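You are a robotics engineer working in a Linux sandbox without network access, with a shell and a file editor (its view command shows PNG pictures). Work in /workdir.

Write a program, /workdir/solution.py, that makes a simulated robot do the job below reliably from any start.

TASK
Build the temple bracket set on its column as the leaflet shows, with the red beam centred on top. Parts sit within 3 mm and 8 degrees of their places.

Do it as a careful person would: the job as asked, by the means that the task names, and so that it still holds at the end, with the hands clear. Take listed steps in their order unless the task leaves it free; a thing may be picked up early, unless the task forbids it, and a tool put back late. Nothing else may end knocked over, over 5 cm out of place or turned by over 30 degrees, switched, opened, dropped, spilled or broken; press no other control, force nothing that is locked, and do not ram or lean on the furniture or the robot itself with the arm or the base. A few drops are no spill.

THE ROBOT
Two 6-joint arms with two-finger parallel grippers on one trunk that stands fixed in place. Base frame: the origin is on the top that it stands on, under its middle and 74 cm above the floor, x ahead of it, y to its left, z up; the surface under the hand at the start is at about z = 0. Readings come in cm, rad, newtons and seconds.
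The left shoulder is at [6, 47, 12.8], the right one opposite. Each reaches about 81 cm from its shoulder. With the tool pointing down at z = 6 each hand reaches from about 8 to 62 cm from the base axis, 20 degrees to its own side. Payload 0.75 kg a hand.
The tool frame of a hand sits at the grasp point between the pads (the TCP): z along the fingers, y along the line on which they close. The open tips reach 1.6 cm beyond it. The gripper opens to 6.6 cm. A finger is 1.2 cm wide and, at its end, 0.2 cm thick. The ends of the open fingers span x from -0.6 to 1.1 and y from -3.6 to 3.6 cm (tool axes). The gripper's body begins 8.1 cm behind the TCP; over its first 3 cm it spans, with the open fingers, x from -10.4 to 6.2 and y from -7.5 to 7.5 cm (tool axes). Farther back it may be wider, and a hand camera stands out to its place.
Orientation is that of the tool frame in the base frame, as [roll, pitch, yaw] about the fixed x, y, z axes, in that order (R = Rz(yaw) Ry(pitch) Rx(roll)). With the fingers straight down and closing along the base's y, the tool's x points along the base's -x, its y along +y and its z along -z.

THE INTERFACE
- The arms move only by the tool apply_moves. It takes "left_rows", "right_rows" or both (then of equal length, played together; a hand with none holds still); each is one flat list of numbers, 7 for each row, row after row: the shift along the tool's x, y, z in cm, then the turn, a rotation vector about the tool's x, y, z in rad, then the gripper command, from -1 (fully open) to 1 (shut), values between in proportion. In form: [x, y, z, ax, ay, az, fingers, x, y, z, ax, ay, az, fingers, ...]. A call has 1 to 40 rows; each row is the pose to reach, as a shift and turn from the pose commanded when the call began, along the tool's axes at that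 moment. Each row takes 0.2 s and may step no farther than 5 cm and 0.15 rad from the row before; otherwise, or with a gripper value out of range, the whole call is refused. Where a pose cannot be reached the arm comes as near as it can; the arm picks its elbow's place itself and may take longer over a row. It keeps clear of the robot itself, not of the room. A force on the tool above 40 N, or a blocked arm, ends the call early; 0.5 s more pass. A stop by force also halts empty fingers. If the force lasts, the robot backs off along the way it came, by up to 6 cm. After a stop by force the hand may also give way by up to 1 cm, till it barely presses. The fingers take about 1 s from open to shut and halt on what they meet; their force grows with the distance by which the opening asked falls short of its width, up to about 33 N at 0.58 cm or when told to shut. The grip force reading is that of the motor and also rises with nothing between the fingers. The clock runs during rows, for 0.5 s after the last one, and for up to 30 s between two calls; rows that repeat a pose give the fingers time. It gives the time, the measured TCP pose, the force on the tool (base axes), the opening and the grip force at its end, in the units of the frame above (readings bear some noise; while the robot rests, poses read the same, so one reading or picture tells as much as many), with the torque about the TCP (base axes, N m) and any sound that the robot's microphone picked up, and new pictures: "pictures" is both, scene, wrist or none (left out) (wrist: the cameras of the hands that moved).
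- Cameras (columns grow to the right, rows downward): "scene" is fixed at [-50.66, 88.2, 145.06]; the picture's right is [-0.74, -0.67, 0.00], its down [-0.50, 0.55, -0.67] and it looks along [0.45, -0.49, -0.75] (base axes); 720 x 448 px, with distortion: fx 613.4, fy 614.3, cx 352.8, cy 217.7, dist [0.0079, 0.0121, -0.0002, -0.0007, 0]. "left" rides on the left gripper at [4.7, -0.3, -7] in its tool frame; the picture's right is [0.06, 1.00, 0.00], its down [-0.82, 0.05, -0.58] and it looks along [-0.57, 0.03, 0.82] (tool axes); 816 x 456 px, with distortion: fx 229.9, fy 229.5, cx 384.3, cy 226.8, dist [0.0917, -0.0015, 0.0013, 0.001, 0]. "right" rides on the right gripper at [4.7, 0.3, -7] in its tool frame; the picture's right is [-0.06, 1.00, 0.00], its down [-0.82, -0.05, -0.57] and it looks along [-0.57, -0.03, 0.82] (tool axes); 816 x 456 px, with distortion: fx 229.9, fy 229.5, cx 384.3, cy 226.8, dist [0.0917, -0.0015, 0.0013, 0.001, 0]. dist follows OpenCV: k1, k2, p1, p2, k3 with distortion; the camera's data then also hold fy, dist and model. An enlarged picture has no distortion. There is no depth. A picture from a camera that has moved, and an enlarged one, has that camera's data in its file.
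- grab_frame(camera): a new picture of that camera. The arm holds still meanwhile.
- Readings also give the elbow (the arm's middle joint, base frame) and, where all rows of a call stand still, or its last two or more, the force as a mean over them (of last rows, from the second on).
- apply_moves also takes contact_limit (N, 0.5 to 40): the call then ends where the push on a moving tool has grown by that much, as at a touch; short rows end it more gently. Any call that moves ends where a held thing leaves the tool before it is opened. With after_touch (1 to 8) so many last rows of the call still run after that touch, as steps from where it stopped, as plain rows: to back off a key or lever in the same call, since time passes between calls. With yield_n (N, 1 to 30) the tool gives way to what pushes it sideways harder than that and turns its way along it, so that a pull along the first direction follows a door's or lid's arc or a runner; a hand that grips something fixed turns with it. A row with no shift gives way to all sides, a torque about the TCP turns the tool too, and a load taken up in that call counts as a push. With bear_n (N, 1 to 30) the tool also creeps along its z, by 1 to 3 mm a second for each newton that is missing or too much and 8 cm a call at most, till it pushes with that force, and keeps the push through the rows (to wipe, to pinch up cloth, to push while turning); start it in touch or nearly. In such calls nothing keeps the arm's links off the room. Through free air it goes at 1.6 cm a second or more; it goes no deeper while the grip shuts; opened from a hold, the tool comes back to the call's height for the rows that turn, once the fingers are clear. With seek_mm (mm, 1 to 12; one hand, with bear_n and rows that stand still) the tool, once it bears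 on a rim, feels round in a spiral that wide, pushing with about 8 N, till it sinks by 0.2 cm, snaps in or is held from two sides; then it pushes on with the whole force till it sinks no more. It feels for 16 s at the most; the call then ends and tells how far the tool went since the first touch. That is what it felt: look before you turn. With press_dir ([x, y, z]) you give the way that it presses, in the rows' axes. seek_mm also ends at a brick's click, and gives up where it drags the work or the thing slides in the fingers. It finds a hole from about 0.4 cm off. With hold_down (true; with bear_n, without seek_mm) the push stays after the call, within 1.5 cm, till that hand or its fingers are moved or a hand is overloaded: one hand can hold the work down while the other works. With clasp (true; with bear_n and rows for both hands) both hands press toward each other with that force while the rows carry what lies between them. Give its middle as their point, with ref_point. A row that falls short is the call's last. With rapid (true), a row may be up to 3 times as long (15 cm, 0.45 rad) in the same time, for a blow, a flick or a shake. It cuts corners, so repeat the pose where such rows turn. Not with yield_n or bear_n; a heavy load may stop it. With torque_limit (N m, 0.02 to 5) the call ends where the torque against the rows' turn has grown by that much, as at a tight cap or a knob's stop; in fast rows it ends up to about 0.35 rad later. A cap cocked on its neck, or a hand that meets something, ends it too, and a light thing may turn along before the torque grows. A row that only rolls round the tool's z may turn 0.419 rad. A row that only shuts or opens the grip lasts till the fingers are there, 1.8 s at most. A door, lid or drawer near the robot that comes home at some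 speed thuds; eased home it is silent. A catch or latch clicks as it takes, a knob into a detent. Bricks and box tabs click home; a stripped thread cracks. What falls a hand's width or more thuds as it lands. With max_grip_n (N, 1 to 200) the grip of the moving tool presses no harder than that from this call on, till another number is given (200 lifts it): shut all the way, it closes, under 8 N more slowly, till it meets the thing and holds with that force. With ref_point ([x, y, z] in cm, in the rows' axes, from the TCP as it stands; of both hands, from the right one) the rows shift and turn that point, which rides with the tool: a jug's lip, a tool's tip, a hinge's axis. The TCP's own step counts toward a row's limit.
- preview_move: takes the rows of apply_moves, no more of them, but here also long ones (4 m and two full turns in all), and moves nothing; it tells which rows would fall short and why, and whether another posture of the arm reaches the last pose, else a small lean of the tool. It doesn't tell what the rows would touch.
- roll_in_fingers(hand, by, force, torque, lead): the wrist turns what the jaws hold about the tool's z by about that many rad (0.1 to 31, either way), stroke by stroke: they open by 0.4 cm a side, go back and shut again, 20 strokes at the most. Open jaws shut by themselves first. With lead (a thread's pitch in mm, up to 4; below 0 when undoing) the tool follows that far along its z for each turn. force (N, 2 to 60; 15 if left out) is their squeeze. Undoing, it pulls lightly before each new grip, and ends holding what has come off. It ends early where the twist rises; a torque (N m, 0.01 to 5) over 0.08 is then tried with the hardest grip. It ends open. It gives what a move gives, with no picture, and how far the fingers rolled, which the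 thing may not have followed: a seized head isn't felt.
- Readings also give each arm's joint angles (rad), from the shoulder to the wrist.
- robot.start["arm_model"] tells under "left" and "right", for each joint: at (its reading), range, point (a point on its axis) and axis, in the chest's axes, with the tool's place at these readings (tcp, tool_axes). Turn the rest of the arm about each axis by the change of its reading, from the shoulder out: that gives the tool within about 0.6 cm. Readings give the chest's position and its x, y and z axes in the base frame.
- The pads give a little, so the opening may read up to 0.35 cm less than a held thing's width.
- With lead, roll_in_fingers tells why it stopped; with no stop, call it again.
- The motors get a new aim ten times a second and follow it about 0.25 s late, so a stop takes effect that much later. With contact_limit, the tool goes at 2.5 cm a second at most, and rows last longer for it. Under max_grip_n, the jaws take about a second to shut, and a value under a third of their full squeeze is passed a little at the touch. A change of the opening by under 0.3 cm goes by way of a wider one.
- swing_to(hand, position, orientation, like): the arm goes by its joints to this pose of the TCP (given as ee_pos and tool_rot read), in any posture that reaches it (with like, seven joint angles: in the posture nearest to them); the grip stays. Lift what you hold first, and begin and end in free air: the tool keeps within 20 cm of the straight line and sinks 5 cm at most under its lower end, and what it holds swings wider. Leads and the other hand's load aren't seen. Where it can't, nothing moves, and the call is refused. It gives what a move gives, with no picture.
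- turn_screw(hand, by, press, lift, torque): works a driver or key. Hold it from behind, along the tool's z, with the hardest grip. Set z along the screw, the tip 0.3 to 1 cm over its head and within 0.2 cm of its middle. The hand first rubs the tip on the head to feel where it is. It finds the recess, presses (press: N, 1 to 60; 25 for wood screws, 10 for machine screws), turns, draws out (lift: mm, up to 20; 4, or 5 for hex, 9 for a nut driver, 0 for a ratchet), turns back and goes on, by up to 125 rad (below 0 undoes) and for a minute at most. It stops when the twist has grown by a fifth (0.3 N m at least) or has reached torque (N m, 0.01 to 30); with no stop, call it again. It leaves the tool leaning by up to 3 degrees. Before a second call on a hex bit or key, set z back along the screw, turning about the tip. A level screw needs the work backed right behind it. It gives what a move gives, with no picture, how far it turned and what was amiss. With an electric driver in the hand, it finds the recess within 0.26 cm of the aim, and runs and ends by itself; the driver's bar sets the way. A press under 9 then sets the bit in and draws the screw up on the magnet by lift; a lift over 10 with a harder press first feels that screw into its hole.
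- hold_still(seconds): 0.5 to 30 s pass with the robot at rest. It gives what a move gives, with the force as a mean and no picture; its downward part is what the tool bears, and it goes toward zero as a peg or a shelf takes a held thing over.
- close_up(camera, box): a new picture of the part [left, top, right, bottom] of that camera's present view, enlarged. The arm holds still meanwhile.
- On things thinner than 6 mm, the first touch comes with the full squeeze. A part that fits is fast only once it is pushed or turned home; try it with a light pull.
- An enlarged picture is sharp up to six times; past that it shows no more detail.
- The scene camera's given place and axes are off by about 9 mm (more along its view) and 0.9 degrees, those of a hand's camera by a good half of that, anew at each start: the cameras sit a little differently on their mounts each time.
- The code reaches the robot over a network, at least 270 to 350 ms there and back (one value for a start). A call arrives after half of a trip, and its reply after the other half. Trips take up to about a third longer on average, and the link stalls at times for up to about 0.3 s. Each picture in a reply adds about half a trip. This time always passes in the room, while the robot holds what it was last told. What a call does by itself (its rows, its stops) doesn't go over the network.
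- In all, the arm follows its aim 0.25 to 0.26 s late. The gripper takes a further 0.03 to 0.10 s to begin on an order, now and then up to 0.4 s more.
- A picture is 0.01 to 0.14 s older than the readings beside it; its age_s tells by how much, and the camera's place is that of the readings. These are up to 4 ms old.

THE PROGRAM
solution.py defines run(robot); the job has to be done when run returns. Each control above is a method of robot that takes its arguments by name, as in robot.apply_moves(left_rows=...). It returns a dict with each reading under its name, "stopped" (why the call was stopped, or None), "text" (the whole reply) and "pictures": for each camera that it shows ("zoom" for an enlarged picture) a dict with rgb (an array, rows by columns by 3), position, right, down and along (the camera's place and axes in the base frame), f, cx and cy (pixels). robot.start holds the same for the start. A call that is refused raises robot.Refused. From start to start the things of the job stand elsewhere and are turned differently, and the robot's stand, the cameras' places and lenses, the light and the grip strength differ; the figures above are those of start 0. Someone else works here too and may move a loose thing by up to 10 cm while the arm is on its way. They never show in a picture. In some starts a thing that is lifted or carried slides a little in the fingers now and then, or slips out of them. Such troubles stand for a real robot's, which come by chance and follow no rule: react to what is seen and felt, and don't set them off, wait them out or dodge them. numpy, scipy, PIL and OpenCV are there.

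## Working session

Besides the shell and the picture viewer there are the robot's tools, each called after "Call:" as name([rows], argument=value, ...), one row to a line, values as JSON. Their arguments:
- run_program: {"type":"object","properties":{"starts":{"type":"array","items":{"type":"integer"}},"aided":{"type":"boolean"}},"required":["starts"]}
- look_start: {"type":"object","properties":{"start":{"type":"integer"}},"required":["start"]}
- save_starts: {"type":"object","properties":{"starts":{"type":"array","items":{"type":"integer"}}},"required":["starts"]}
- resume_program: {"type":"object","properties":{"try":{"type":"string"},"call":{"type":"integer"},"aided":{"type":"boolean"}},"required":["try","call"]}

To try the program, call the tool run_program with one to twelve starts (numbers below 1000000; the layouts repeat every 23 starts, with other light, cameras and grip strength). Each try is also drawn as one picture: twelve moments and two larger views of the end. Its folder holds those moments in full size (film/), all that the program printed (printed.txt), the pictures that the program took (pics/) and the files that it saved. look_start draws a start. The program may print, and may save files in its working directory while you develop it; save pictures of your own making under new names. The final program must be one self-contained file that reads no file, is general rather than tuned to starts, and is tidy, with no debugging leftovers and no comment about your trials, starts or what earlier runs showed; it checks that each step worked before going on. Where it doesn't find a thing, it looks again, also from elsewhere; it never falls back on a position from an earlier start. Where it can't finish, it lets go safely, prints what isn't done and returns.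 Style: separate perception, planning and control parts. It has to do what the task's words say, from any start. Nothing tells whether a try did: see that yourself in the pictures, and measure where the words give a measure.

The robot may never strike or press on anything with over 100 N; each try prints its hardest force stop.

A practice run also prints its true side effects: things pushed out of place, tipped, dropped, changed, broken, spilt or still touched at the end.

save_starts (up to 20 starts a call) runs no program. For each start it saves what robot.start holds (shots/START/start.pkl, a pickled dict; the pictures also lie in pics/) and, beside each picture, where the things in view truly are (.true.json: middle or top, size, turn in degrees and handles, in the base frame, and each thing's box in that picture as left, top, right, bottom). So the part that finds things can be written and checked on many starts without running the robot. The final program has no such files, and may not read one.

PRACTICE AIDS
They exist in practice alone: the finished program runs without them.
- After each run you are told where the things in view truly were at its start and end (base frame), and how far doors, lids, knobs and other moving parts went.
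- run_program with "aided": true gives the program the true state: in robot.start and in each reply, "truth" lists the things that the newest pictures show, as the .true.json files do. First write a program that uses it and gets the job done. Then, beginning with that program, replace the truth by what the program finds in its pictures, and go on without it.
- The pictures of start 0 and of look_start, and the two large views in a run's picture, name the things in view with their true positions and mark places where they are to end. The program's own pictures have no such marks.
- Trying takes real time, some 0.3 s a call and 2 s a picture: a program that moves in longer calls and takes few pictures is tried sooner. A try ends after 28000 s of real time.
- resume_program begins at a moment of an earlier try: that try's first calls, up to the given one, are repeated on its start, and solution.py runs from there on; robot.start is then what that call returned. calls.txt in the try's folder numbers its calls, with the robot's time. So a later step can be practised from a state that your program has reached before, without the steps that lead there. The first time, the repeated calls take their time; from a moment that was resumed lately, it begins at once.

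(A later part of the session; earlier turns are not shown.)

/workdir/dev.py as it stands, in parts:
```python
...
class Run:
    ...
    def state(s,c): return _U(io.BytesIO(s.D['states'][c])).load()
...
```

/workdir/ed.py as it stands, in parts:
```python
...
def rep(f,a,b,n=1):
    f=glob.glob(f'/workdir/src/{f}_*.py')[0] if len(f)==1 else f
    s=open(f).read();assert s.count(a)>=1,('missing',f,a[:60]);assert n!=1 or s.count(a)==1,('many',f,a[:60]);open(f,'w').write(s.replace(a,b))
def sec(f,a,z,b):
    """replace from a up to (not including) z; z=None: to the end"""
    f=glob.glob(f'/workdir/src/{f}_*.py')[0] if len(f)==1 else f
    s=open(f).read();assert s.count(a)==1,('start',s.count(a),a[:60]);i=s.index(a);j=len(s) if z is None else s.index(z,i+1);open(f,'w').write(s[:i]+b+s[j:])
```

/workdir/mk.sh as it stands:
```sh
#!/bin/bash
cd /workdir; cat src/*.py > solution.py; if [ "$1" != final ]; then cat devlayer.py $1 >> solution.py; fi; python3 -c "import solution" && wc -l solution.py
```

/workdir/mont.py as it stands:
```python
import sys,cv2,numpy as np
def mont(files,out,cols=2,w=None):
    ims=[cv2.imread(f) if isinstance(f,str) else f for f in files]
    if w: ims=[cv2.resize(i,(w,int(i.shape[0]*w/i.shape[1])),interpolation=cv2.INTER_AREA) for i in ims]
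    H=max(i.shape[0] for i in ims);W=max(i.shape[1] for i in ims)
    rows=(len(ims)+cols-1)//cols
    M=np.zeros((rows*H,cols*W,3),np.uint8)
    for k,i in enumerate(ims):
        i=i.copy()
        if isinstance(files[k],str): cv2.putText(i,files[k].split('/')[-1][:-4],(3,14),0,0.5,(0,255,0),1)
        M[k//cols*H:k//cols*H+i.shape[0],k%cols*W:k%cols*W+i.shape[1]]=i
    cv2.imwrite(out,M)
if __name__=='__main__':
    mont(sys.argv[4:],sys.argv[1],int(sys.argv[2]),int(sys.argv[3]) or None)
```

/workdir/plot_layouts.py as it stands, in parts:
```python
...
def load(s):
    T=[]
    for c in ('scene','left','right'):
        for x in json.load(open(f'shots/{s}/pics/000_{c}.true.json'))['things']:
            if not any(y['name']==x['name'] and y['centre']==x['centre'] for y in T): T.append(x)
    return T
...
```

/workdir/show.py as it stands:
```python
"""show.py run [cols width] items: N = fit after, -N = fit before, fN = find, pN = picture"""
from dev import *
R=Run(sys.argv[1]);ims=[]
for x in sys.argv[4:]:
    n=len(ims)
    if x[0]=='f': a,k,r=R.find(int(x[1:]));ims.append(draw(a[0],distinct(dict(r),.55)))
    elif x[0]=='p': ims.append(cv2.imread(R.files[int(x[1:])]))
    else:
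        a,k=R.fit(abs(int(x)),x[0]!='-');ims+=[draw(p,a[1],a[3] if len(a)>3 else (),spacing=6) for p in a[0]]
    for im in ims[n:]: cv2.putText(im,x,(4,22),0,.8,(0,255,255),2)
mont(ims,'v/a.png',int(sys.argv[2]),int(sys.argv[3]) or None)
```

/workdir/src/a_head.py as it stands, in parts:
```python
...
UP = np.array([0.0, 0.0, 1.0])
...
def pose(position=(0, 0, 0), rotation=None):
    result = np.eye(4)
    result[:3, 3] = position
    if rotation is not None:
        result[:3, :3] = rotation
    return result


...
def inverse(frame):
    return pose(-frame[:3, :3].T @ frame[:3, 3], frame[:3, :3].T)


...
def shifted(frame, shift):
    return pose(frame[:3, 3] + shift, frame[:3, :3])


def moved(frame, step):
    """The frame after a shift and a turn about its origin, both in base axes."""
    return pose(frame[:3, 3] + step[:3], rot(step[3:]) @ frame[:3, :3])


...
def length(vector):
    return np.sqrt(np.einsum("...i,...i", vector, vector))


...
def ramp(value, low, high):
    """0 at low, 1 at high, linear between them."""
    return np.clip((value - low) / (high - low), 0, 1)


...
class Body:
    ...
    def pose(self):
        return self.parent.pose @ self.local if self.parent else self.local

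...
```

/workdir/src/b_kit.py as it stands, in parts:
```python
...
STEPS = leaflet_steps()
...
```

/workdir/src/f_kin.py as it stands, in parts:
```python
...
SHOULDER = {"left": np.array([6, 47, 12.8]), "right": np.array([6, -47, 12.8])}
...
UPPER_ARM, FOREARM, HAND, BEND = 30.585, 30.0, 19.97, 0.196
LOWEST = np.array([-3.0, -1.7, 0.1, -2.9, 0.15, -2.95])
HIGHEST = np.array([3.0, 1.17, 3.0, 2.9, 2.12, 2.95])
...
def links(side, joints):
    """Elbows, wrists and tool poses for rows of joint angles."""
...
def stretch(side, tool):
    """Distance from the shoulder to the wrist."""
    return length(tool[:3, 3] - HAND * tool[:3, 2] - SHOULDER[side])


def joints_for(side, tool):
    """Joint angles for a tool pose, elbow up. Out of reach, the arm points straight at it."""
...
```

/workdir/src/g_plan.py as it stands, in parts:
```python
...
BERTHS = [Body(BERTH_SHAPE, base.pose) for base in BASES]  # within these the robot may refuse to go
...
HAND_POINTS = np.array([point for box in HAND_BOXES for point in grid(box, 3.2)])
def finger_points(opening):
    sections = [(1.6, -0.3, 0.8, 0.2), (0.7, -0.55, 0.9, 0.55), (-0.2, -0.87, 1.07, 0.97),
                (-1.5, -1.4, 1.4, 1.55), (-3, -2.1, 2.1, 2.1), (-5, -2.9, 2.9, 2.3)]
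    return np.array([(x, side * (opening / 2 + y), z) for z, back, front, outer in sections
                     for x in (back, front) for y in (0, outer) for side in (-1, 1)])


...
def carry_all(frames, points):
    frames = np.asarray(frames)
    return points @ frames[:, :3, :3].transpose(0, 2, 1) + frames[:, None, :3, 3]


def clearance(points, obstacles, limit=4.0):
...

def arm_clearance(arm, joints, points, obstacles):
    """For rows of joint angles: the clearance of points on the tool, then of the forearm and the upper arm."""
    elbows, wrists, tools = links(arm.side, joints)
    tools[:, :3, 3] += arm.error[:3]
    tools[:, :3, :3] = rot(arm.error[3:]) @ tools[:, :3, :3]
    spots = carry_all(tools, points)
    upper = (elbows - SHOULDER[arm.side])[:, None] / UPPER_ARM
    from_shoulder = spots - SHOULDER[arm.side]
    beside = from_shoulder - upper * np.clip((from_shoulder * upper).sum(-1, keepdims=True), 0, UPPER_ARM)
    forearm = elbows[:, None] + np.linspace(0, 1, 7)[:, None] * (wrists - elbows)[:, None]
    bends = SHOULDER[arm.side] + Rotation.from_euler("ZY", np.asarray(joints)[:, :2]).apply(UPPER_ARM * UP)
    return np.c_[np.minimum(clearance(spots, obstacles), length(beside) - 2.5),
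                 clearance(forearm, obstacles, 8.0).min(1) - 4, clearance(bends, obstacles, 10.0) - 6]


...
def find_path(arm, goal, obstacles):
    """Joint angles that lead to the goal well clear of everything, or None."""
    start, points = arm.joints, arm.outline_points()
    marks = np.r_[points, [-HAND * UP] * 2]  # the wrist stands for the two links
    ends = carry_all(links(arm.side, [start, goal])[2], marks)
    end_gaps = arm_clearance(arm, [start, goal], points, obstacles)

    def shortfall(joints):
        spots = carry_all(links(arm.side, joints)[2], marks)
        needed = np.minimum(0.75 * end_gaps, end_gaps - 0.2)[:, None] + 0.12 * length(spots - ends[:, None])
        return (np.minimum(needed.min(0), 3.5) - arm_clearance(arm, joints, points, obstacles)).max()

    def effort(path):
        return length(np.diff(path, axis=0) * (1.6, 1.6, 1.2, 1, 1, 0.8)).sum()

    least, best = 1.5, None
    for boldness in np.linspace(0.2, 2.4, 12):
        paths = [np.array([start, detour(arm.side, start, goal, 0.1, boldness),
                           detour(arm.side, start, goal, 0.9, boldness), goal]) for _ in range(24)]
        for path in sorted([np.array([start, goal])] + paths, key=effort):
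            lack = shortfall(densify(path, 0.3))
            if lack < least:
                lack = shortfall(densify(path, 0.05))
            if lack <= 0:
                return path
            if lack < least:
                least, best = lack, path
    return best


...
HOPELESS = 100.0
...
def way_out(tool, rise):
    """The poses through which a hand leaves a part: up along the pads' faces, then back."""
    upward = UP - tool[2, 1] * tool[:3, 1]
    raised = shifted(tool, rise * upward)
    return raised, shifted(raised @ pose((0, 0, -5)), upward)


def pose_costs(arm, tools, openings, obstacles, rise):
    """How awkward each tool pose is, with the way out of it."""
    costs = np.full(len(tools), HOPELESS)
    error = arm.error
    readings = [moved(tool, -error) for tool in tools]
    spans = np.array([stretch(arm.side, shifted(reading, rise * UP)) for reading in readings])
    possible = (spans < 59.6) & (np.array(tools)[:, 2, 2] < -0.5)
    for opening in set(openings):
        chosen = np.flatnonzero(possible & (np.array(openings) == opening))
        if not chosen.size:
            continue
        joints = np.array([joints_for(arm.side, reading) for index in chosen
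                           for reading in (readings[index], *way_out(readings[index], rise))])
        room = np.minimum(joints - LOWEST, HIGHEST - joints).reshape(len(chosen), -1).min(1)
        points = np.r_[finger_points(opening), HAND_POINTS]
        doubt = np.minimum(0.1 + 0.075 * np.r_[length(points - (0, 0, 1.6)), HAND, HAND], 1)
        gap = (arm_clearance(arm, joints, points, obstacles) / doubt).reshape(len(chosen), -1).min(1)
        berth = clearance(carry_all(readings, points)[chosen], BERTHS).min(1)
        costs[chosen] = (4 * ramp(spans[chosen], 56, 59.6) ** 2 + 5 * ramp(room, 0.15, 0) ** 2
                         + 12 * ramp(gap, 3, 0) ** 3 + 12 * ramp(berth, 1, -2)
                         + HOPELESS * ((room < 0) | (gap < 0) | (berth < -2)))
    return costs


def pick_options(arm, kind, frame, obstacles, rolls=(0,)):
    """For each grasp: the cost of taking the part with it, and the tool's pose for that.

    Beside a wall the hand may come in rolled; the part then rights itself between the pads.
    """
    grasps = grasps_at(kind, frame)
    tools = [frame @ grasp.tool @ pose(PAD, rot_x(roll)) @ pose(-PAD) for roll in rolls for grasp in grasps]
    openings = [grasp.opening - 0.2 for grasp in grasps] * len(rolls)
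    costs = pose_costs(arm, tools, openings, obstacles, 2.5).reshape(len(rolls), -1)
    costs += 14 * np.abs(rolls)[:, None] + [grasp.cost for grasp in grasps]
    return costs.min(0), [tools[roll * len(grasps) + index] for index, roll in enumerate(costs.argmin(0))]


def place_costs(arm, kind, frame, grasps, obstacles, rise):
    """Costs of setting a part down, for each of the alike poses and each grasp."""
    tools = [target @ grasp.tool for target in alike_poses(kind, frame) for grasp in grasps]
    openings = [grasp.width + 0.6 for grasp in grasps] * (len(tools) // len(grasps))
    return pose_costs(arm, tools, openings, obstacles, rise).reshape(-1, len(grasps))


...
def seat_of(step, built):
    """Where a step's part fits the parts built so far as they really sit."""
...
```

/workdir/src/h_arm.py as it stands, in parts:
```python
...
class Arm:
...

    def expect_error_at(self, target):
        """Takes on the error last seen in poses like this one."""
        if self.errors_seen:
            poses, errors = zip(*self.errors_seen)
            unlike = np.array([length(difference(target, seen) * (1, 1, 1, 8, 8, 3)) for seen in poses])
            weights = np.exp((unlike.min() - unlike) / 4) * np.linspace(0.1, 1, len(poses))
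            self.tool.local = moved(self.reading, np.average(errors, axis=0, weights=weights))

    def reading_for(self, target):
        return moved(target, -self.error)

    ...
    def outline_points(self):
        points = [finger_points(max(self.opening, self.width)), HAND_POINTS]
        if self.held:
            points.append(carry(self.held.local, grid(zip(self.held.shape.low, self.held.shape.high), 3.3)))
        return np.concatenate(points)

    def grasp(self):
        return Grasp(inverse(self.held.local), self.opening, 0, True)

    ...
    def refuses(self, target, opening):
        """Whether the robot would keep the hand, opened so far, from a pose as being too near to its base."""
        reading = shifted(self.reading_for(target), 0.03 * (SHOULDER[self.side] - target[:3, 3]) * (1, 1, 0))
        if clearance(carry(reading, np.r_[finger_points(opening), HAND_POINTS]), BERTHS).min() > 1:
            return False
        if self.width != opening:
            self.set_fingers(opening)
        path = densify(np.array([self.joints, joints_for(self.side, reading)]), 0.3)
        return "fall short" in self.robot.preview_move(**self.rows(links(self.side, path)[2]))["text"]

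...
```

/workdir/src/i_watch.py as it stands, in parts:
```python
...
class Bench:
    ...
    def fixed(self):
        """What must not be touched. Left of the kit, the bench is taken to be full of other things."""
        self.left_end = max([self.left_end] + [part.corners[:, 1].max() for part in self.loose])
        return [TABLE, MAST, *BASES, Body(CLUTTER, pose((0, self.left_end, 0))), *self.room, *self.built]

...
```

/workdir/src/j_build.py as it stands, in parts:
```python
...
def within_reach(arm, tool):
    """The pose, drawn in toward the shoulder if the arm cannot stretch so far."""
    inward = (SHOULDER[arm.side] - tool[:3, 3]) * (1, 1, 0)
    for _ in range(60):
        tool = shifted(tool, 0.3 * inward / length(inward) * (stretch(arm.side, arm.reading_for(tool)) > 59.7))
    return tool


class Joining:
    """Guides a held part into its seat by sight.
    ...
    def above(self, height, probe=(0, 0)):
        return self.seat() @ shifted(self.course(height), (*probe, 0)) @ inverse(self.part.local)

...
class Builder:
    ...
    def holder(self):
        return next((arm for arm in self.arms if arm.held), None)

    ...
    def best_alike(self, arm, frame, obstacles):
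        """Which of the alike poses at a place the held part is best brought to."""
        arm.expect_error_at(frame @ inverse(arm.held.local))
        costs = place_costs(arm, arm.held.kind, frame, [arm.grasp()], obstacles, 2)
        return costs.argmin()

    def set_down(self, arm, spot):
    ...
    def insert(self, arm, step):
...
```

View /workdir/v/a.png

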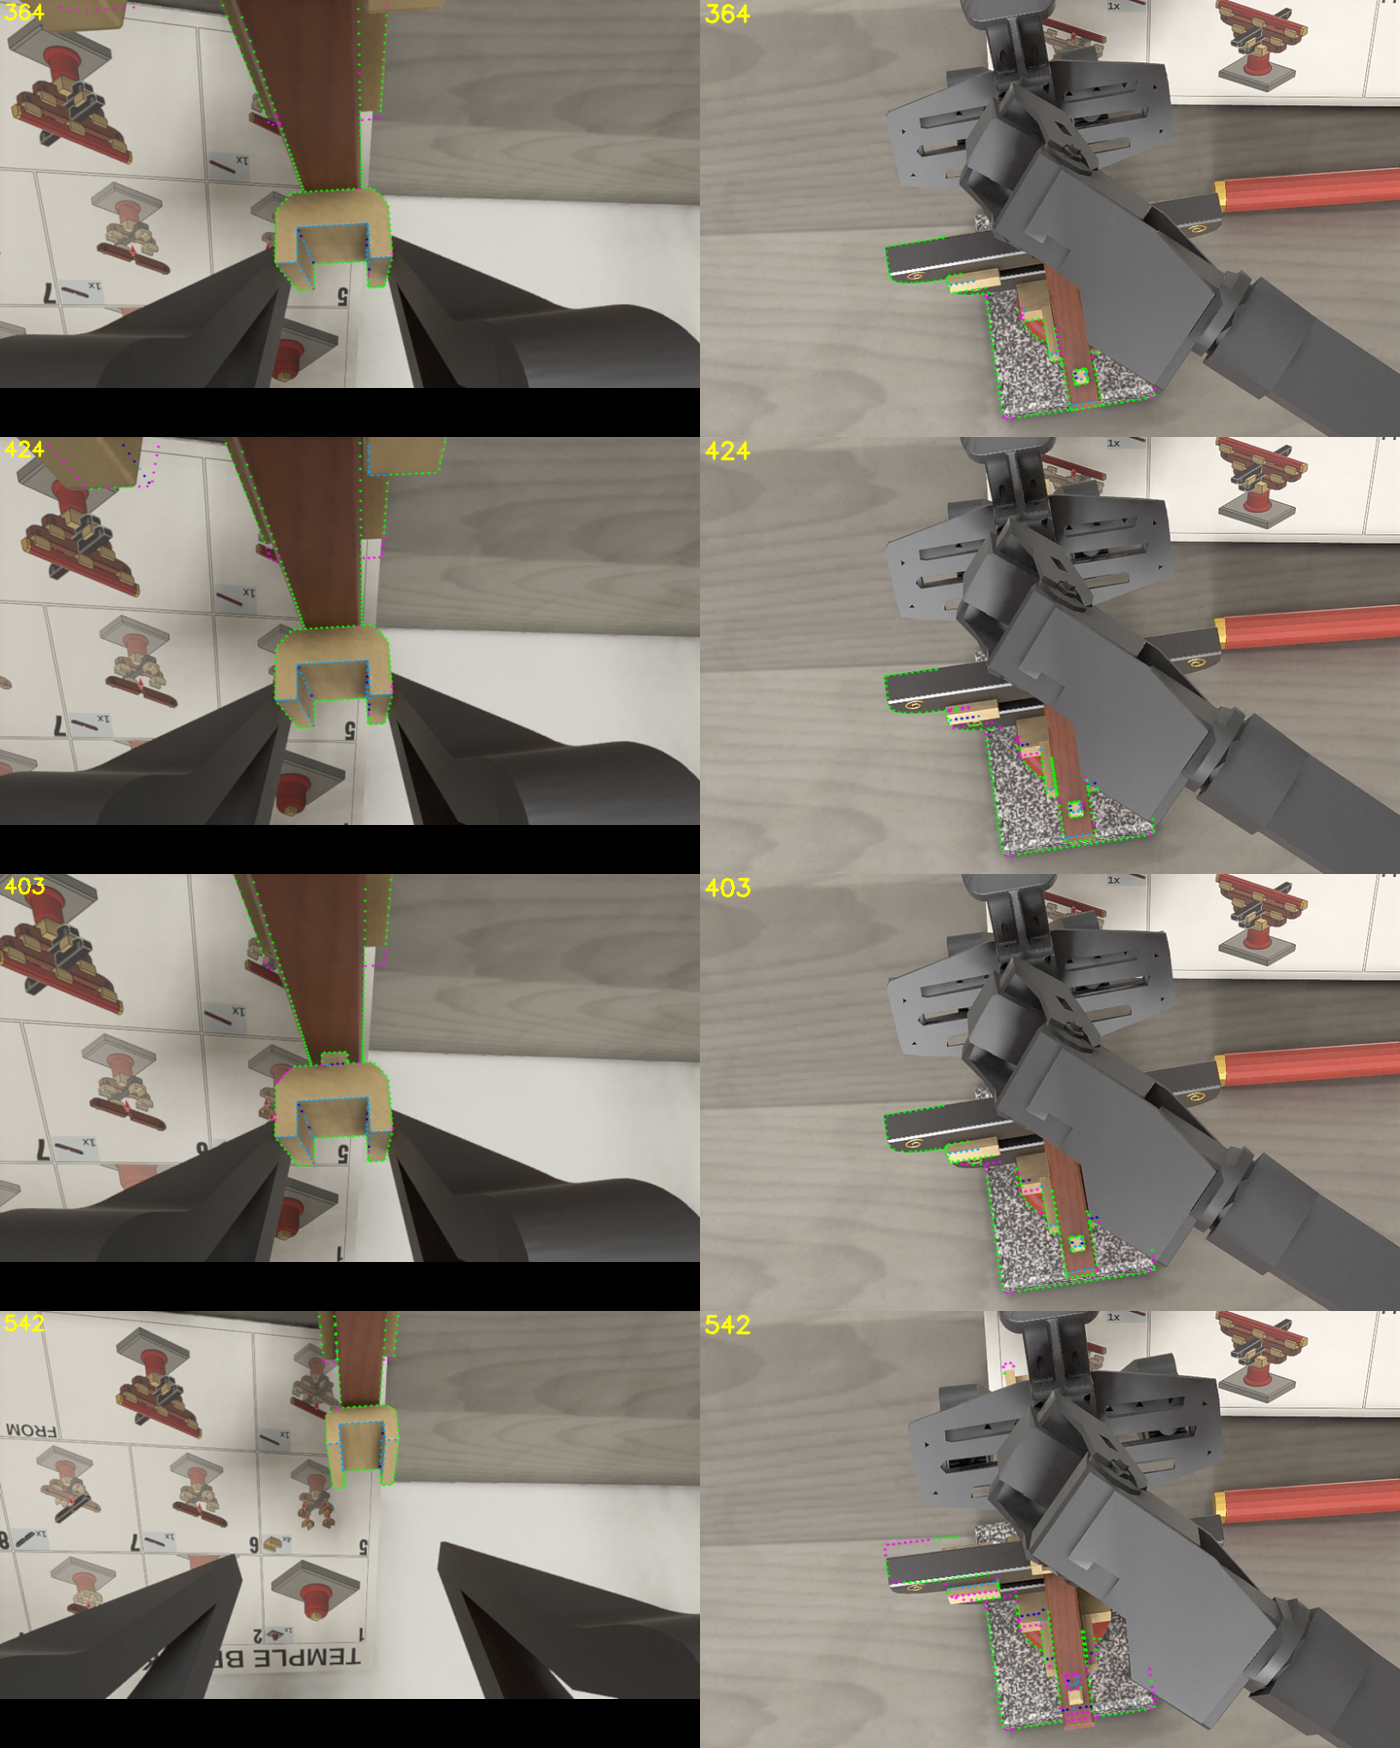

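```bash
cd /workdir && grep -n "fit\(337\|364\|424\|487\|537\|542\|550\) " runs/035_start147/log.txt | cut -c1-200; grep -n "STEPS" -A22 src/b_kit.py | sed -n 1,60p; grep -n "HAND_BOXES" -B2 -A8 src/b_kit.py
```

```text
550: 801.6 c627  fit337 p 229 230 c 65:0.84 lb 9:0.89 sba 10:0.80 sb 22:0.92 sb 16:0.85 sb 29:0.94 lra 155:0.98 lba 32:1.00 sb 104:0.94 0.1s
585: 837.9 c663  fit364 p 243 244 c 64:0.88 lb 6:0.50 sra 1:1.00 sba 7:1.00 sb 15:1.00 sb 43:0.62 sb 24:1.00 lra 120:0.94 lba 31:1.00 sb 2:0.00 sb 102:0.93 0.1s
669: 920.0 c746  fit424 p 275 276 c 72:0.88 lb 8:0.00 sba 11:0.90 sb 18:0.48 sb 39:0.54 sb 36:0.93 lra 117:0.92 lba 32:0.92 sb 38:0.56 sb 102:0.93 0.1s
753: 990.7 c815  fit487 p 305 306 c 81:0.74 lb 6:0.17 sba 9:0.56 sb 21:0.63 sb 27:0.40 sb 53:0.83 lra 131:0.93 lba 29:1.00 sb 67:0.89 sb 102:0.88 0.1s
816:1044.9 c865  fit537 p 325 326 c 86:0.83 lb 13:0.68 sra 1:1.00 sba 12:1.00 sb 35:1.00 sb 43:0.62 sb 56:0.91 lra 130:0.96 lba 31:1.00 sb 102:0.94 0.1s
822:1052.0 c870  fit542 p 327 328 c 78:0.72 lb 12:0.31 sra 1:1.00 sba 12:0.49 sb 34:0.60 sb 31:0.68 sb 34:0.69 lra 88:0.70 lba 34:0.65 sb 72:0.84 0.3s
838:1085.5 c888  fit550 p 332 333 c 128:0.79 lb 25:0.75 sba 46:0.85 sb 70:0.87 sb 61:0.93 sb 13:0.17 sb 15:1.00 lra 83:0.77 lba 109:0.98 sb 39:0.96 sb 88:0.98 sb 71:0.94 0.2s
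144:STEPS = leaflet_steps()
145-
146-
147-def finger_shape(side):
148-    """A finger as the hand's camera sees it, from its pad. Only its end is known exactly."""
149-    def section(z, back, front, inner, outer):
150-        return [(back, side * inner, z), (back, side * outer, z),
151-                (front, side * inner, z), (front, side * outer, z)]
152-
153-    middle = section(-1, -1.155, 1.22, 0.25, 1.34)
154-    return Shape([
155-        Solid(section(1.5, -0.25, 0.75, 0, 0.16) + middle, BLACK),
156-        Solid(section(-1, -1.25, 1.3, 0.15, 1.45) + section(-6.5, -3.5, 2.7, 0.6, 4.2))])
157-
158-
159-FINGERS = {side: finger_shape(side) for side in (-1, 1)}
160-
161-# The hand behind the fingers: rail, wrist, camera bracket and camera.
162-HAND_BOXES = [((-2, 2), (-7.6, 7.6), (-10.3, -7.3)), ((-3.6, 3), (-3, 3), (-22, -10.3)),
163-              ((-11.2, -3.6), (-2.2, 2.2), (-14.4, -10.4)), ((2, 6.3), (-1, 1), (-9.4, -7.2))]
164-
165-
160-
161-# The hand behind the fingers: rail, wrist, camera bracket and camera.
162:HAND_BOXES = [((-2, 2), (-7.6, 7.6), (-10.3, -7.3)), ((-3.6, 3), (-3, 3), (-22, -10.3)),
163-              ((-11.2, -3.6), (-2.2, 2.2), (-14.4, -10.4)), ((2, 6.3), (-1, 1), (-9.4, -7.2))]
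164-
165-
```

```bash
cd /workdir && python3 show.py 035_start147 3 560 p230 p244 p276 p306 p326 p328 p229 p305 p327
```

```text
(no output)
```

View /workdir/v/a.png

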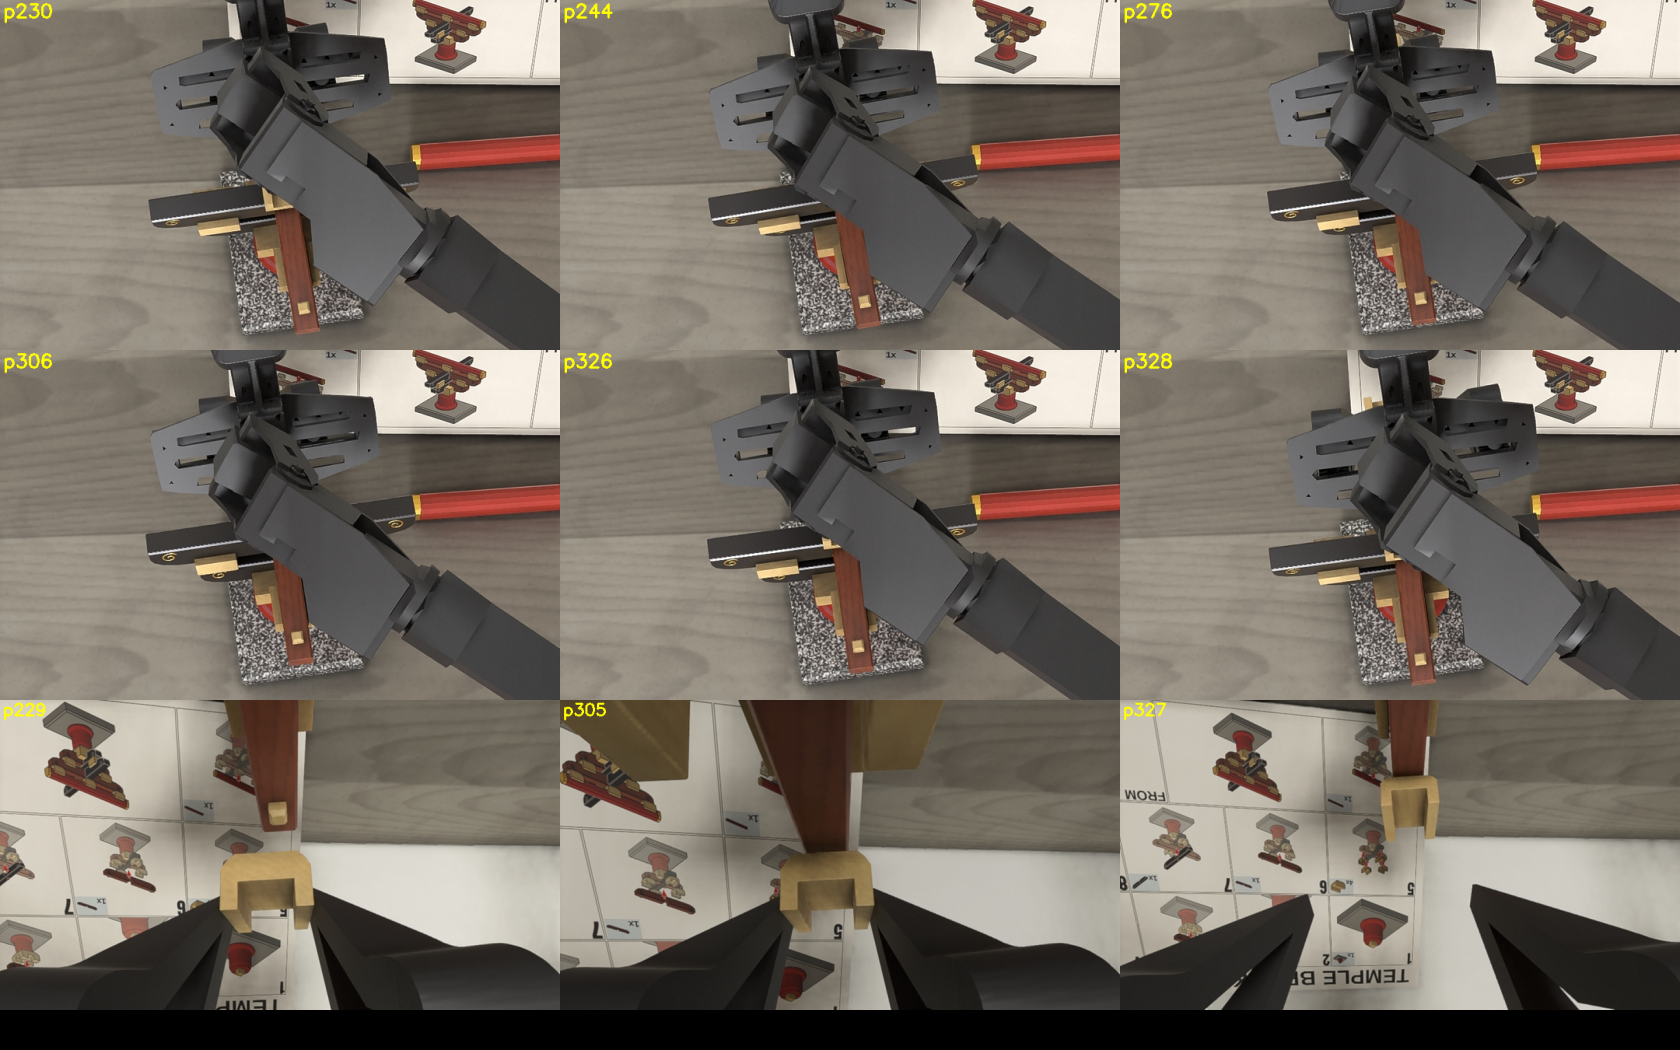

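```bash
cd /workdir && cat dev.py | head -70; grep -n "def movement" -A22 src/c_fit.py
```

```text
"""dev helpers: loads the production sources"""
import glob,json,pickle,time,sys,os
for _f in sorted(glob.glob('/workdir/src/*.py')): exec(compile(open(_f).read(),_f,'exec'))
from mont import mont
from plot_layouts import load
np.set_printoptions(precision=2,suppress=True,linewidth=170)
NAMES={'stone-footed column':COLUMN,'large bearing block':LARGE_BLOCK,'small bearing block':SMALL_BLOCK,'short reddish arm':SHORT_REDDISH,'short black arm':SHORT_BLACK,'long reddish arm':LONG_REDDISH,'long black arm':LONG_BLACK,'eave beam':BEAM}
def true_parts(s): return [Part(NAMES[t['name']],upright(*t['centre'][:2],0,np.radians(t['yaw']))) for t in load(s%23) if t['name'] in NAMES]
def campose(p): return pose(p['position'],Rotation.from_matrix(np.array([p['right'],p['down'],p['along']]).T).as_matrix())
def loaddata(f):
    d=json.load(open(f[:-3]+'json'));d['rgb']=cv2.imread(f)[...,::-1];return d
def loadpic(f):
    d=loaddata(f);return Picture(d,Body(None,campose(d)))
def draw(pic,bodies,covers=(),k=1,spacing=4,gamma=.75):
    im=np.ascontiguousarray((255*(pic.rgb[...,::-1]/255.)**gamma).astype(np.uint8))
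    im=cv2.resize(im,None,fx=k,fy=k,interpolation=cv2.INTER_CUBIC)
    if bodies:
        o=Outline(pic,bodies,spacing,covers);off,w=o.candidates(5);ok=(w*(abs(off)<1.5)).max(1)>.15
        for p,c,g in zip((o.pixels+.5)*k-.5,o.contrast,ok): cv2.circle(im,(int(p[0]*16),int(p[1]*16)),13,((0,255,0) if c else (255,160,0)) if g else ((255,0,255) if c else (200,0,0)),-1,cv2.LINE_AA,4)
    return im
import io
class _U(pickle.Unpickler):
    def persistent_load(s,p):
        if p[0] in('rgb','robot'): return None
        o=globals()[p[0]]
        return o if len(p)==1 else (o[p[1]].shape if p[0]=='KINDS' else o[p[1]])
    def find_class(s,m,n): return globals()[n] if n in globals() and not m.startswith(('numpy','scipy','builtins')) else super().find_class(m,n)
class Run:
    def __init__(s,name):
        s.dir=glob.glob(f'/workdir/runs/{name}')[0];s.D=pickle.load(open(s.dir+'/dev.pkl','rb'))
        s.files=sorted(glob.glob(s.dir+'/pics/*zoom.png'),key=lambda f:int(os.path.basename(f).split('_')[0]))
    def fill(s,p): p.rgb=cv2.imread(s.files[p.number])[...,::-1].astype(np.float32);return p
    def fit(s,i,post=1):
        a,k=_U(io.BytesIO(s.D['fits'][i][post])).load();[s.fill(p) for p in a[0]];return a,k
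    def find(s,i):
        a,k,r=_U(io.BytesIO(s.D['pics'][i])).load();s.fill(a[0]);return a,k,r
    def state(s,c): return _U(io.BytesIO(s.D['states'][c])).load()
class Refused(Exception): pass
class Replay:
    """robot that hands out the logged pictures"""
    Refused=Refused
    def __init__(s,run,n): s.run,s.n=run,n
    def close_up(s,camera,box):
        s.n+=1;return {'pictures':{'zoom':loaddata(s.run.files[s.n-1])}}
def sight(R,i):
    c,n,b=R.D['sights'][i];bench,a=_U(io.BytesIO(b)).load();bench.robot=Replay(R,n);return c,n,bench,a
def events(R):
    """log lines with the index of the last sight before them"""
    k=-1;out=[]
    for l in open(R.dir+'/log.txt'):
        if '   off [' in l: k+=1
        elif any(w in l for w in('LINEUP','DELIB','DIP','INSERT','INSPECT')): out.append((k,l.split(None,2)[2].strip()))
    return out
def blocked_cases(R):
    E=events(R)
    for i,(k,l) in enumerate(E):
        if l.startswith('DELIB'):
            j=E[i+2][0];yield 'blocked',j-2,j-1
            j=E[i+3][0];yield 'in',j-1,j
def findargs(R,i):
    a,k,r=R.find(i);d=dict(doubt=0.,covers=(),hints=());d.update(zip('picture kinds low high doubt covers hints'.split(),a));d.update(k);return d
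Shape.__getattr__=lambda s,n:(s.low+s.high)/2 if n=='middle' else object.__getattribute__(s,n)
293:def movement(before, after, bodies, covers):
294-    """By about how many pixels the bodies' edges have moved between two pictures from one place."""
295-    outline = Outline(before, bodies, 4, covers)
296-    pixels = outline.pixels[outline.candidates(3)[1].max(1) > 0.3]
297-    first, second = (cv2.GaussianBlur(picture.rgb, None, 2) for picture in (before, after))
298-    change, slope = (cv2.blur(length(values) ** 2, (5, 5))
299-                     for values in (second - first, np.dstack(np.gradient(first, axis=(0, 1)))))
300-    return np.median(read_pixels(np.sqrt(change / (slope + 1)), pixels[None])) if len(pixels) > 20 else 0.0
301-
302-
303-def scaled(freedom, factor):
304-    return {node: factor * sigma for node, sigma in freedom.items()}
305-
306-
307-def restore(poses):
308-    for node, local in poses.items():
309-        node.local = local
310-
311-
```

```bash
cd /workdir && cat > /tmp/a.py <<'E'
import sys;sys.path.insert(0,'/workdir')
from dev import *
R=Run('035_start192')
for c in (590,593,596,618,621,646):
    B=R.state(c);arm=B.holder();step=STEPS[11]
    ch=B.best_alike(arm,seat_of(step,B.bench.built),B.bench.fixed())
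    J=Joining(B.bench,arm,step,ch);t=J.above(step.entry+3.2);arm.expect_error_at(t)
    print(c,'now',arm.joints,arm.tool.pose[:3,3],'err',arm.error)
    for h in (3.8,0):
        t=J.above(h);w=within_reach(arm,t)
        print('   ',h,t[:3,3],w[:3,3],stretch('right',arm.reading_for(t)),joints_for('right',arm.reading_for(w)))
    print(place_costs(arm,arm.held.kind,seat_of(step,B.bench.built),[arm.grasp()],B.bench.fixed(),2).ravel())
import pickle
print(pickle.load(open('/workdir/shots/192/start.pkl','rb'))['arm_model']['right'])
E
python3 /tmp/a.py
```

```text
590 now [0.03 0.09 2.11 0.01 1.69 0.03] [ 25.31 -46.46  10.09] err [ 0.08 -0.16  0.09  0.08  0.03 -0.04]
    3.8 [51.25  2.79 22.28] [ 39.14 -10.54  22.28] 83.43126181943559 [0.77 0.99 0.21 0.33 2.61 0.62]
    0 [51.25  2.79 18.48] [ 39.14 -10.54  18.48] 82.39196331526352 [0.77 1.04 0.21 0.31 2.56 0.59]
[100. 100.]
593 now [0.43 0.58 1.08 0.19 2.19 0.35] [ 39.75 -28.4   17.06] err [ 0.08 -0.16  0.09  0.08  0.03 -0.04]
    3.8 [51.25  2.79 22.28] [ 39.14 -10.54  22.28] 83.43126181943559 [0.77 0.99 0.21 0.33 2.61 0.62]
    0 [51.25  2.79 18.48] [ 39.14 -10.54  18.48] 82.39196331526352 [0.77 1.04 0.21 0.31 2.56 0.59]
[100. 100.]
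596 now [0.44 0.59 1.07 0.19 2.19 0.35] [ 39.64 -27.84  17.06] err [ 0.08 -0.16  0.09  0.08  0.03 -0.04]
    3.8 [51.25  2.79 22.28] [ 39.14 -10.54  22.28] 83.43126181943559 [0.77 0.99 0.21 0.33 2.61 0.62]
    0 [51.25  2.79 18.48] [ 39.14 -10.54  18.48] 82.39196331526352 [0.77 1.04 0.21 0.31 2.56 0.59]
[100. 100.]
618 now [ 1.39  0.25  1.87 -0.79  0.59 -2.07] [22.74 -0.55  9.31] err [ 0.09 -0.16  0.09  0.08  0.03 -0.04]
    3.8 [51.28  2.8  22.12] [ 39.17 -10.52  22.12] 83.26571508060329 [0.77 0.99 0.21 0.32 2.6  0.61]
    0 [51.28  2.8  18.32] [ 39.17 -10.52  18.32] 82.22241709351829 [0.77 1.04 0.21 0.29 2.55 0.58]
[100. 100.]
621 now [0.87 0.61 0.75 0.19 2.19 0.33] [ 31.74 -12.14  22.52] err [ 0.09 -0.16  0.09  0.08  0.03 -0.04]
    3.8 [51.28  2.8  22.12] [ 39.17 -10.52  22.12] 83.26571508060329 [0.77 0.99 0.21 0.32 2.6  0.61]
    0 [51.28  2.8  18.32] [ 39.17 -10.52  18.32] 82.22241709351829 [0.77 1.04 0.21 0.29 2.55 0.58]
[100. 100.]
646 now [ 1.5   0.96  0.64 -0.52  2.15 -0.73] [17.54 -1.06 10.  ] err [ 0.14 -0.08  0.17  0.07  0.03 -0.05]
    3.8 [49.7   2.19 22.06] [49.3   1.74 22.06] 60.0477861077275 [ 0.96  0.77  0.57 -0.42  1.23 -2.6 ]
    0 [49.7   2.19 18.26] [49.7   2.19 18.26] 58.61145195273206 [ 0.96  0.76  0.71 -0.44  1.11 -2.54]
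[  3.51 100.  ]
{'at': [0.2803, -0.13631, 0.0, 1.62298, -0.00157, 1.6647, 0.27855], 'range': [[-3.05433, 3.05433], [-1.81514, 1.22173], [0.0, 0.0], [0.03491, 3.10669], [-3.05433, 3.05433], [-1.8326, 2.19911], [-3.05433, 3.05433]], 'point': [[6.0, -47.0, -4.8], [6.0, -47.0, 0.0], [6.0, -47.0, 0.0], [7.75, -46.5, 30.53], [26.9, -40.98, 32.22], [36.48, -38.22, 33.06], [36.39, -38.27, 22.58]], 'axis': [[0.0, 0.0, 1.0], [-0.2767, 0.961, 0.0], [0.0, 0.0, 0.0], [-0.2767, 0.961, 0.0], [0.9576, 0.2757, 0.0841], [-0.2766, 0.961, -0.0016], [-0.0088, -0.0042, -1.0]], 'slides': [False, False, False, False, False, False, False], 'tcp': [36.31, -38.31, 13.08], 'tool_axes': [[-1.0, -0.0009, 0.008], [-0.001, 1.0, -0.0042], [-0.008, -0.0042, -1.0]]}
```

```bash
cd /workdir && cat src/a_head.py | sed -n 1,125p; cat ed.py; grep -n "arm.error\|\.error" src/*.py t_*.py | cut -c1-140
```

```text
"""Builds the temple bracket set on its column.

Lengths are in cm, angles in rad, poses are 4 x 4 matrices in the base frame.
The file has four parts: geometry, perception, planning and control.
"""
import itertools
from dataclasses import dataclass

import cv2
import numpy as np
from scipy.linalg import block_diag
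from scipy.ndimage import gaussian_filter1d, maximum_filter1d, median_filter, uniform_filter1d
from scipy.spatial import ConvexHull
from scipy.spatial.transform import Rotation

# ======================================================================
# Geometry
# ======================================================================

UP = np.array([0.0, 0.0, 1.0])
RANDOM = np.random.default_rng(0)


def rot(vector):
    return cv2.Rodrigues(np.asarray(vector, float))[0]


def rotvec(matrix):
    return Rotation.from_matrix(matrix).as_rotvec()


def rot_x(angle):
    return rot([angle, 0, 0])


def rot_y(angle):
    return rot([0, angle, 0])


def rot_z(angle):
    return rot([0, 0, angle])


def pose(position=(0, 0, 0), rotation=None):
    result = np.eye(4)
    result[:3, 3] = position
    if rotation is not None:
        result[:3, :3] = rotation
    return result


def upright(x, y, z, yaw):
    return pose((x, y, z), rot_z(yaw))


def inverse(frame):
    return pose(-frame[:3, :3].T @ frame[:3, 3], frame[:3, :3].T)


def carry(frame, points):
    """Points given in a frame, expressed in the frame's parent."""
    return np.asarray(points, float) @ frame[:3, :3].T + frame[:3, 3]


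def shifted(frame, shift):
    return pose(frame[:3, 3] + shift, frame[:3, :3])


def moved(frame, step):
    """The frame after a shift and a turn about its origin, both in base axes."""
    return pose(frame[:3, 3] + step[:3], rot(step[3:]) @ frame[:3, :3])


def difference(frame, origin):
    """The step for which moved(origin, step) is the frame."""
    return np.r_[frame[:3, 3] - origin[:3, 3], rotvec(frame[:3, :3] @ origin[:3, :3].T)]


def offset_from(frame, origin):
    """Shift and turn of a frame from another, in the axes of the other."""
    return difference(inverse(origin) @ frame, np.eye(4))


def yaw_of(frame):
    return np.arctan2(frame[1, 0], frame[0, 0])


def tilt_of(frame):
    return np.arccos(np.clip(frame[2, 2], -1, 1))


def wrap(angle, period=2 * np.pi):
    return (angle + period / 2) % period - period / 2


def length(vector):
    return np.sqrt(np.einsum("...i,...i", vector, vector))


def unlikeness(frame, other):
    """About how far apart a part's points lie in two poses."""
    return length(difference(frame, other) * (1, 1, 1, 8, 8, 8))


def in_own_axes(frame, play):
    """Likely errors along and about the axes of a frame's parent, taken into the frame's own."""
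    return length(np.kron(np.eye(2), frame[:3, :3].T) * play)


def ramp(value, low, high):
    """0 at low, 1 at high, linear between them."""
    return np.clip((value - low) / (high - low), 0, 1)


ANYTHING, WOOD, REDDISH, RED, BLACK, GOLD, STONE, PRINT, UNSURE = range(9)


class Solid:
    """A convex piece of one material."""

    def __init__(self, corners, material=UNSURE):
        self.corners = np.array(corners, float)
        self.material = material
        self.centre = (self.corners.min(0) + self.corners.max(0)) / 2
        self.radius = length(self.corners - self.centre).max()
import glob
def rep(f,a,b,n=1):
    f=glob.glob(f'/workdir/src/{f}_*.py')[0] if len(f)==1 else f
    s=open(f).read();assert s.count(a)>=1,('missing',f,a[:60]);assert n!=1 or s.count(a)==1,('many',f,a[:60]);open(f,'w').write(s.replace(a,b))
def sec(f,a,z,b):
    """replace from a up to (not including) z; z=None: to the end"""
    f=glob.glob(f'/workdir/src/{f}_*.py')[0] if len(f)==1 else f
    s=open(f).read();assert s.count(a)==1,('start',s.count(a),a[:60]);i=s.index(a);j=len(s) if z is None else s.index(z,i+1);open(f,'w').write(s[:i]+b+s[j:])
src/g_plan.py:58:    tools[:, :3, 3] += arm.error[:3]
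src/g_plan.py:59:    tools[:, :3, :3] = rot(arm.error[3:]) @ tools[:, :3, :3]
src/g_plan.py:192:    error = arm.error
src/h_arm.py:38:        self.errors_seen = []
src/h_arm.py:47:        error, before = self.error, self.reading
src/h_arm.py:71:        self.errors_seen.append((self.reading, self.error))
src/h_arm.py:75:        if self.errors_seen:
src/h_arm.py:76:            poses, errors = zip(*self.errors_seen)
src/h_arm.py:82:        return moved(target, -self.error)
src/i_watch.py:100:        shift = -arm.error[:3] * (1, 1, 0)
src/i_watch.py:103:        arm.errors_seen.clear()
```

```bash
cd /workdir && cat > /tmp/e.py <<'E'
import sys;sys.path.insert(0,'/workdir')
from ed import *
sec('g','def arm_clearance(','    upper = (elbows','''def arm_clearance(side, joints, spots, obstacles):
    """For rows of joint angles: the clearance of spots on the hand, then of the forearm and the upper arm."""
    elbows, wrists, _ = links(side, joints)
''')
rep('g','''    upper = (elbows - SHOULDER[arm.side])[:, None] / UPPER_ARM
    from_shoulder = spots - SHOULDER[arm.side]
''','''    upper = (elbows - SHOULDER[side])[:, None] / UPPER_ARM
    from_shoulder = spots - SHOULDER[side]
''')
rep('g','bends = SHOULDER[arm.side] +','bends = SHOULDER[side] +')
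sec('g','    start, points = arm.joints, arm.outline_points()','    def effort(path):','''    start, error, points = arm.joints, arm.error, arm.outline_points()
    marks = np.r_[points, [-HAND * UP] * 2]  # the wrist stands for the two links

    def spots_and_gaps(joints):
        spots = carry_all([moved(reading, error) for reading in links(arm.side, joints)[2]], marks)
        return spots, arm_clearance(arm.side, joints, spots[:, :-2], obstacles)

    ends, end_gaps = spots_and_gaps([start, goal])

    def shortfall(joints):
        spots, gaps = spots_and_gaps(joints)
        needed = np.minimum(0.75 * end_gaps, end_gaps - 0.2)[:, None] + 0.12 * length(spots - ends[:, None])
        return (np.minimum(needed.min(0), 3.5) - gaps).max()

''')
sec('g','    costs = np.full(len(tools), HOPELESS)\n','def pick_options(','''    readings = [moved(tool, -error) for tool, error in zip(tools, arm.errors_at(tools))]
    spans = np.array([stretch(arm.side, shifted(reading, rise * UP)) for reading in readings])
    costs = HOPELESS + np.maximum(spans - 56, 0)
    possible = (spans < 59.6) & (np.array(tools)[:, 2, 2] < -0.5)
    for opening in set(openings):
        chosen = np.flatnonzero(possible & (np.array(openings) == opening))
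        if not chosen.size:
            continue
        truly, as_read = ([frame for index in chosen for frame in (poses[index], *way_out(poses[index], rise))]
                          for poses in (tools, readings))
        joints = np.array([joints_for(arm.side, reading) for reading in as_read])
        room = np.minimum(joints - LOWEST, HIGHEST - joints).reshape(len(chosen), -1).min(1)
        points = np.r_[finger_points(opening), HAND_POINTS]
        doubt = np.minimum(0.1 + 0.075 * np.r_[length(points - (0, 0, 1.6)), HAND, HAND], 1)
        gaps = arm_clearance(arm.side, joints, carry_all(truly, points), obstacles) / doubt
        gap = gaps.reshape(len(chosen), -1).min(1)
        berth = clearance(carry_all(readings, points)[chosen], BERTHS).min(1)
        costs[chosen] = (4 * ramp(spans[chosen], 56, 59.6) ** 2 + 5 * ramp(room, 0.15, 0) ** 2
                         + 12 * ramp(gap, 3, 0) ** 3 + 12 * ramp(berth, 1, -2) + 20 * ramp(room, 0, -0.3)
                         + HOPELESS * ((room < 0) | (gap < 0) | (berth < -2)))
    return costs


''')
sec('h','    def expect_error_at(','    def reading_for(','''    def errors_at(self, targets):
        """The errors last seen in poses like these."""
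        def traits(frames):
            return (np.array(frames)[:, :3] * (3, 0, 7.5, 1)).reshape(-1, 12)

        poses, errors = zip(*self.errors_seen or [(self.reading, self.error)])
        unlike = length(traits(targets)[:, None] - traits(poses))
        weights = np.exp((unlike.min(1, keepdims=True) - unlike) / 4) * np.linspace(0.1, 1, len(poses))
        return weights @ np.array(errors) / weights.sum(1, keepdims=True)

    def expect_error_at(self, target):
        self.tool.local = moved(self.reading, self.errors_at([target])[0])

''')
rep('h','''        reading = shifted(self.reading_for(target), 0.03 * (SHOULDER[self.side] - target[:3, 3]) * (1, 1, 0))
''','''        reading = moved(target, -self.errors_at([target])[0])
        reading = shifted(reading, 0.03 * (SHOULDER[self.side] - target[:3, 3]) * (1, 1, 0))
''')
rep('j','''        arm.expect_error_at(frame @ inverse(arm.held.local))
        costs = place_costs(arm, arm.held.kind, frame, [arm.grasp()], obstacles, 2)
        return costs.argmin()
''','''        return place_costs(arm, arm.held.kind, frame, [arm.grasp()], obstacles, 2).argmin()
''')
E
python3 /tmp/e.py; grep -n "arm_clearance" -r src t_*.py | cut -c1-120; export OMP_NUM_THREADS=1 OPENBLAS_NUM_THREADS=1; ./mk.sh; python3 t_mock.py 0 15 8 9; python3 /tmp/a.py | grep -v arm_model | grep "^\[\|3.8" | cut -c1-150
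```

```text
src/g_plan.py:55:def arm_clearance(side, joints, spots, obstacles):
src/g_plan.py:91:        return spots, arm_clearance(arm.side, joints, spots[:, :-2], obstacles)
src/g_plan.py:206:        gaps = arm_clearance(arm.side, joints, carry_all(truly, points), obstacles) / doubt
2500 solution.py
0 built 14 calls 317 9s
15 built 14 calls 351 11s
8 built 14 calls 321 9s
9 built 14 calls 377 17s
    3.8 [49.7   2.19 22.28] [49.1   1.52 22.28] 60.40687771551556 [ 0.97  0.77  0.56 -0.43  1.25 -2.59]
[126.87 103.69]
    3.8 [49.7   2.19 22.28] [49.1   1.52 22.28] 60.40687771551556 [ 0.97  0.77  0.56 -0.43  1.25 -2.59]
[126.87 103.69]
    3.8 [49.7   2.19 22.28] [49.1   1.52 22.28] 60.40687771551556 [ 0.97  0.77  0.56 -0.43  1.25 -2.59]
[126.87 103.69]
    3.8 [49.66  2.18 22.12] [48.86  1.28 22.12] 60.588547191118735 [ 0.97  0.76  0.57 -0.42  1.26 -2.6 ]
[126.7  103.87]
    3.8 [49.66  2.18 22.12] [48.86  1.28 22.12] 60.58854719111874 [ 0.97  0.76  0.57 -0.42  1.26 -2.6 ]
[126.7  103.87]
    3.8 [49.7   2.19 22.06] [49.1   1.52 22.06] 60.30454027246323 [ 0.97  0.76  0.58 -0.43  1.24 -2.59]
[  4.05 126.81]
```

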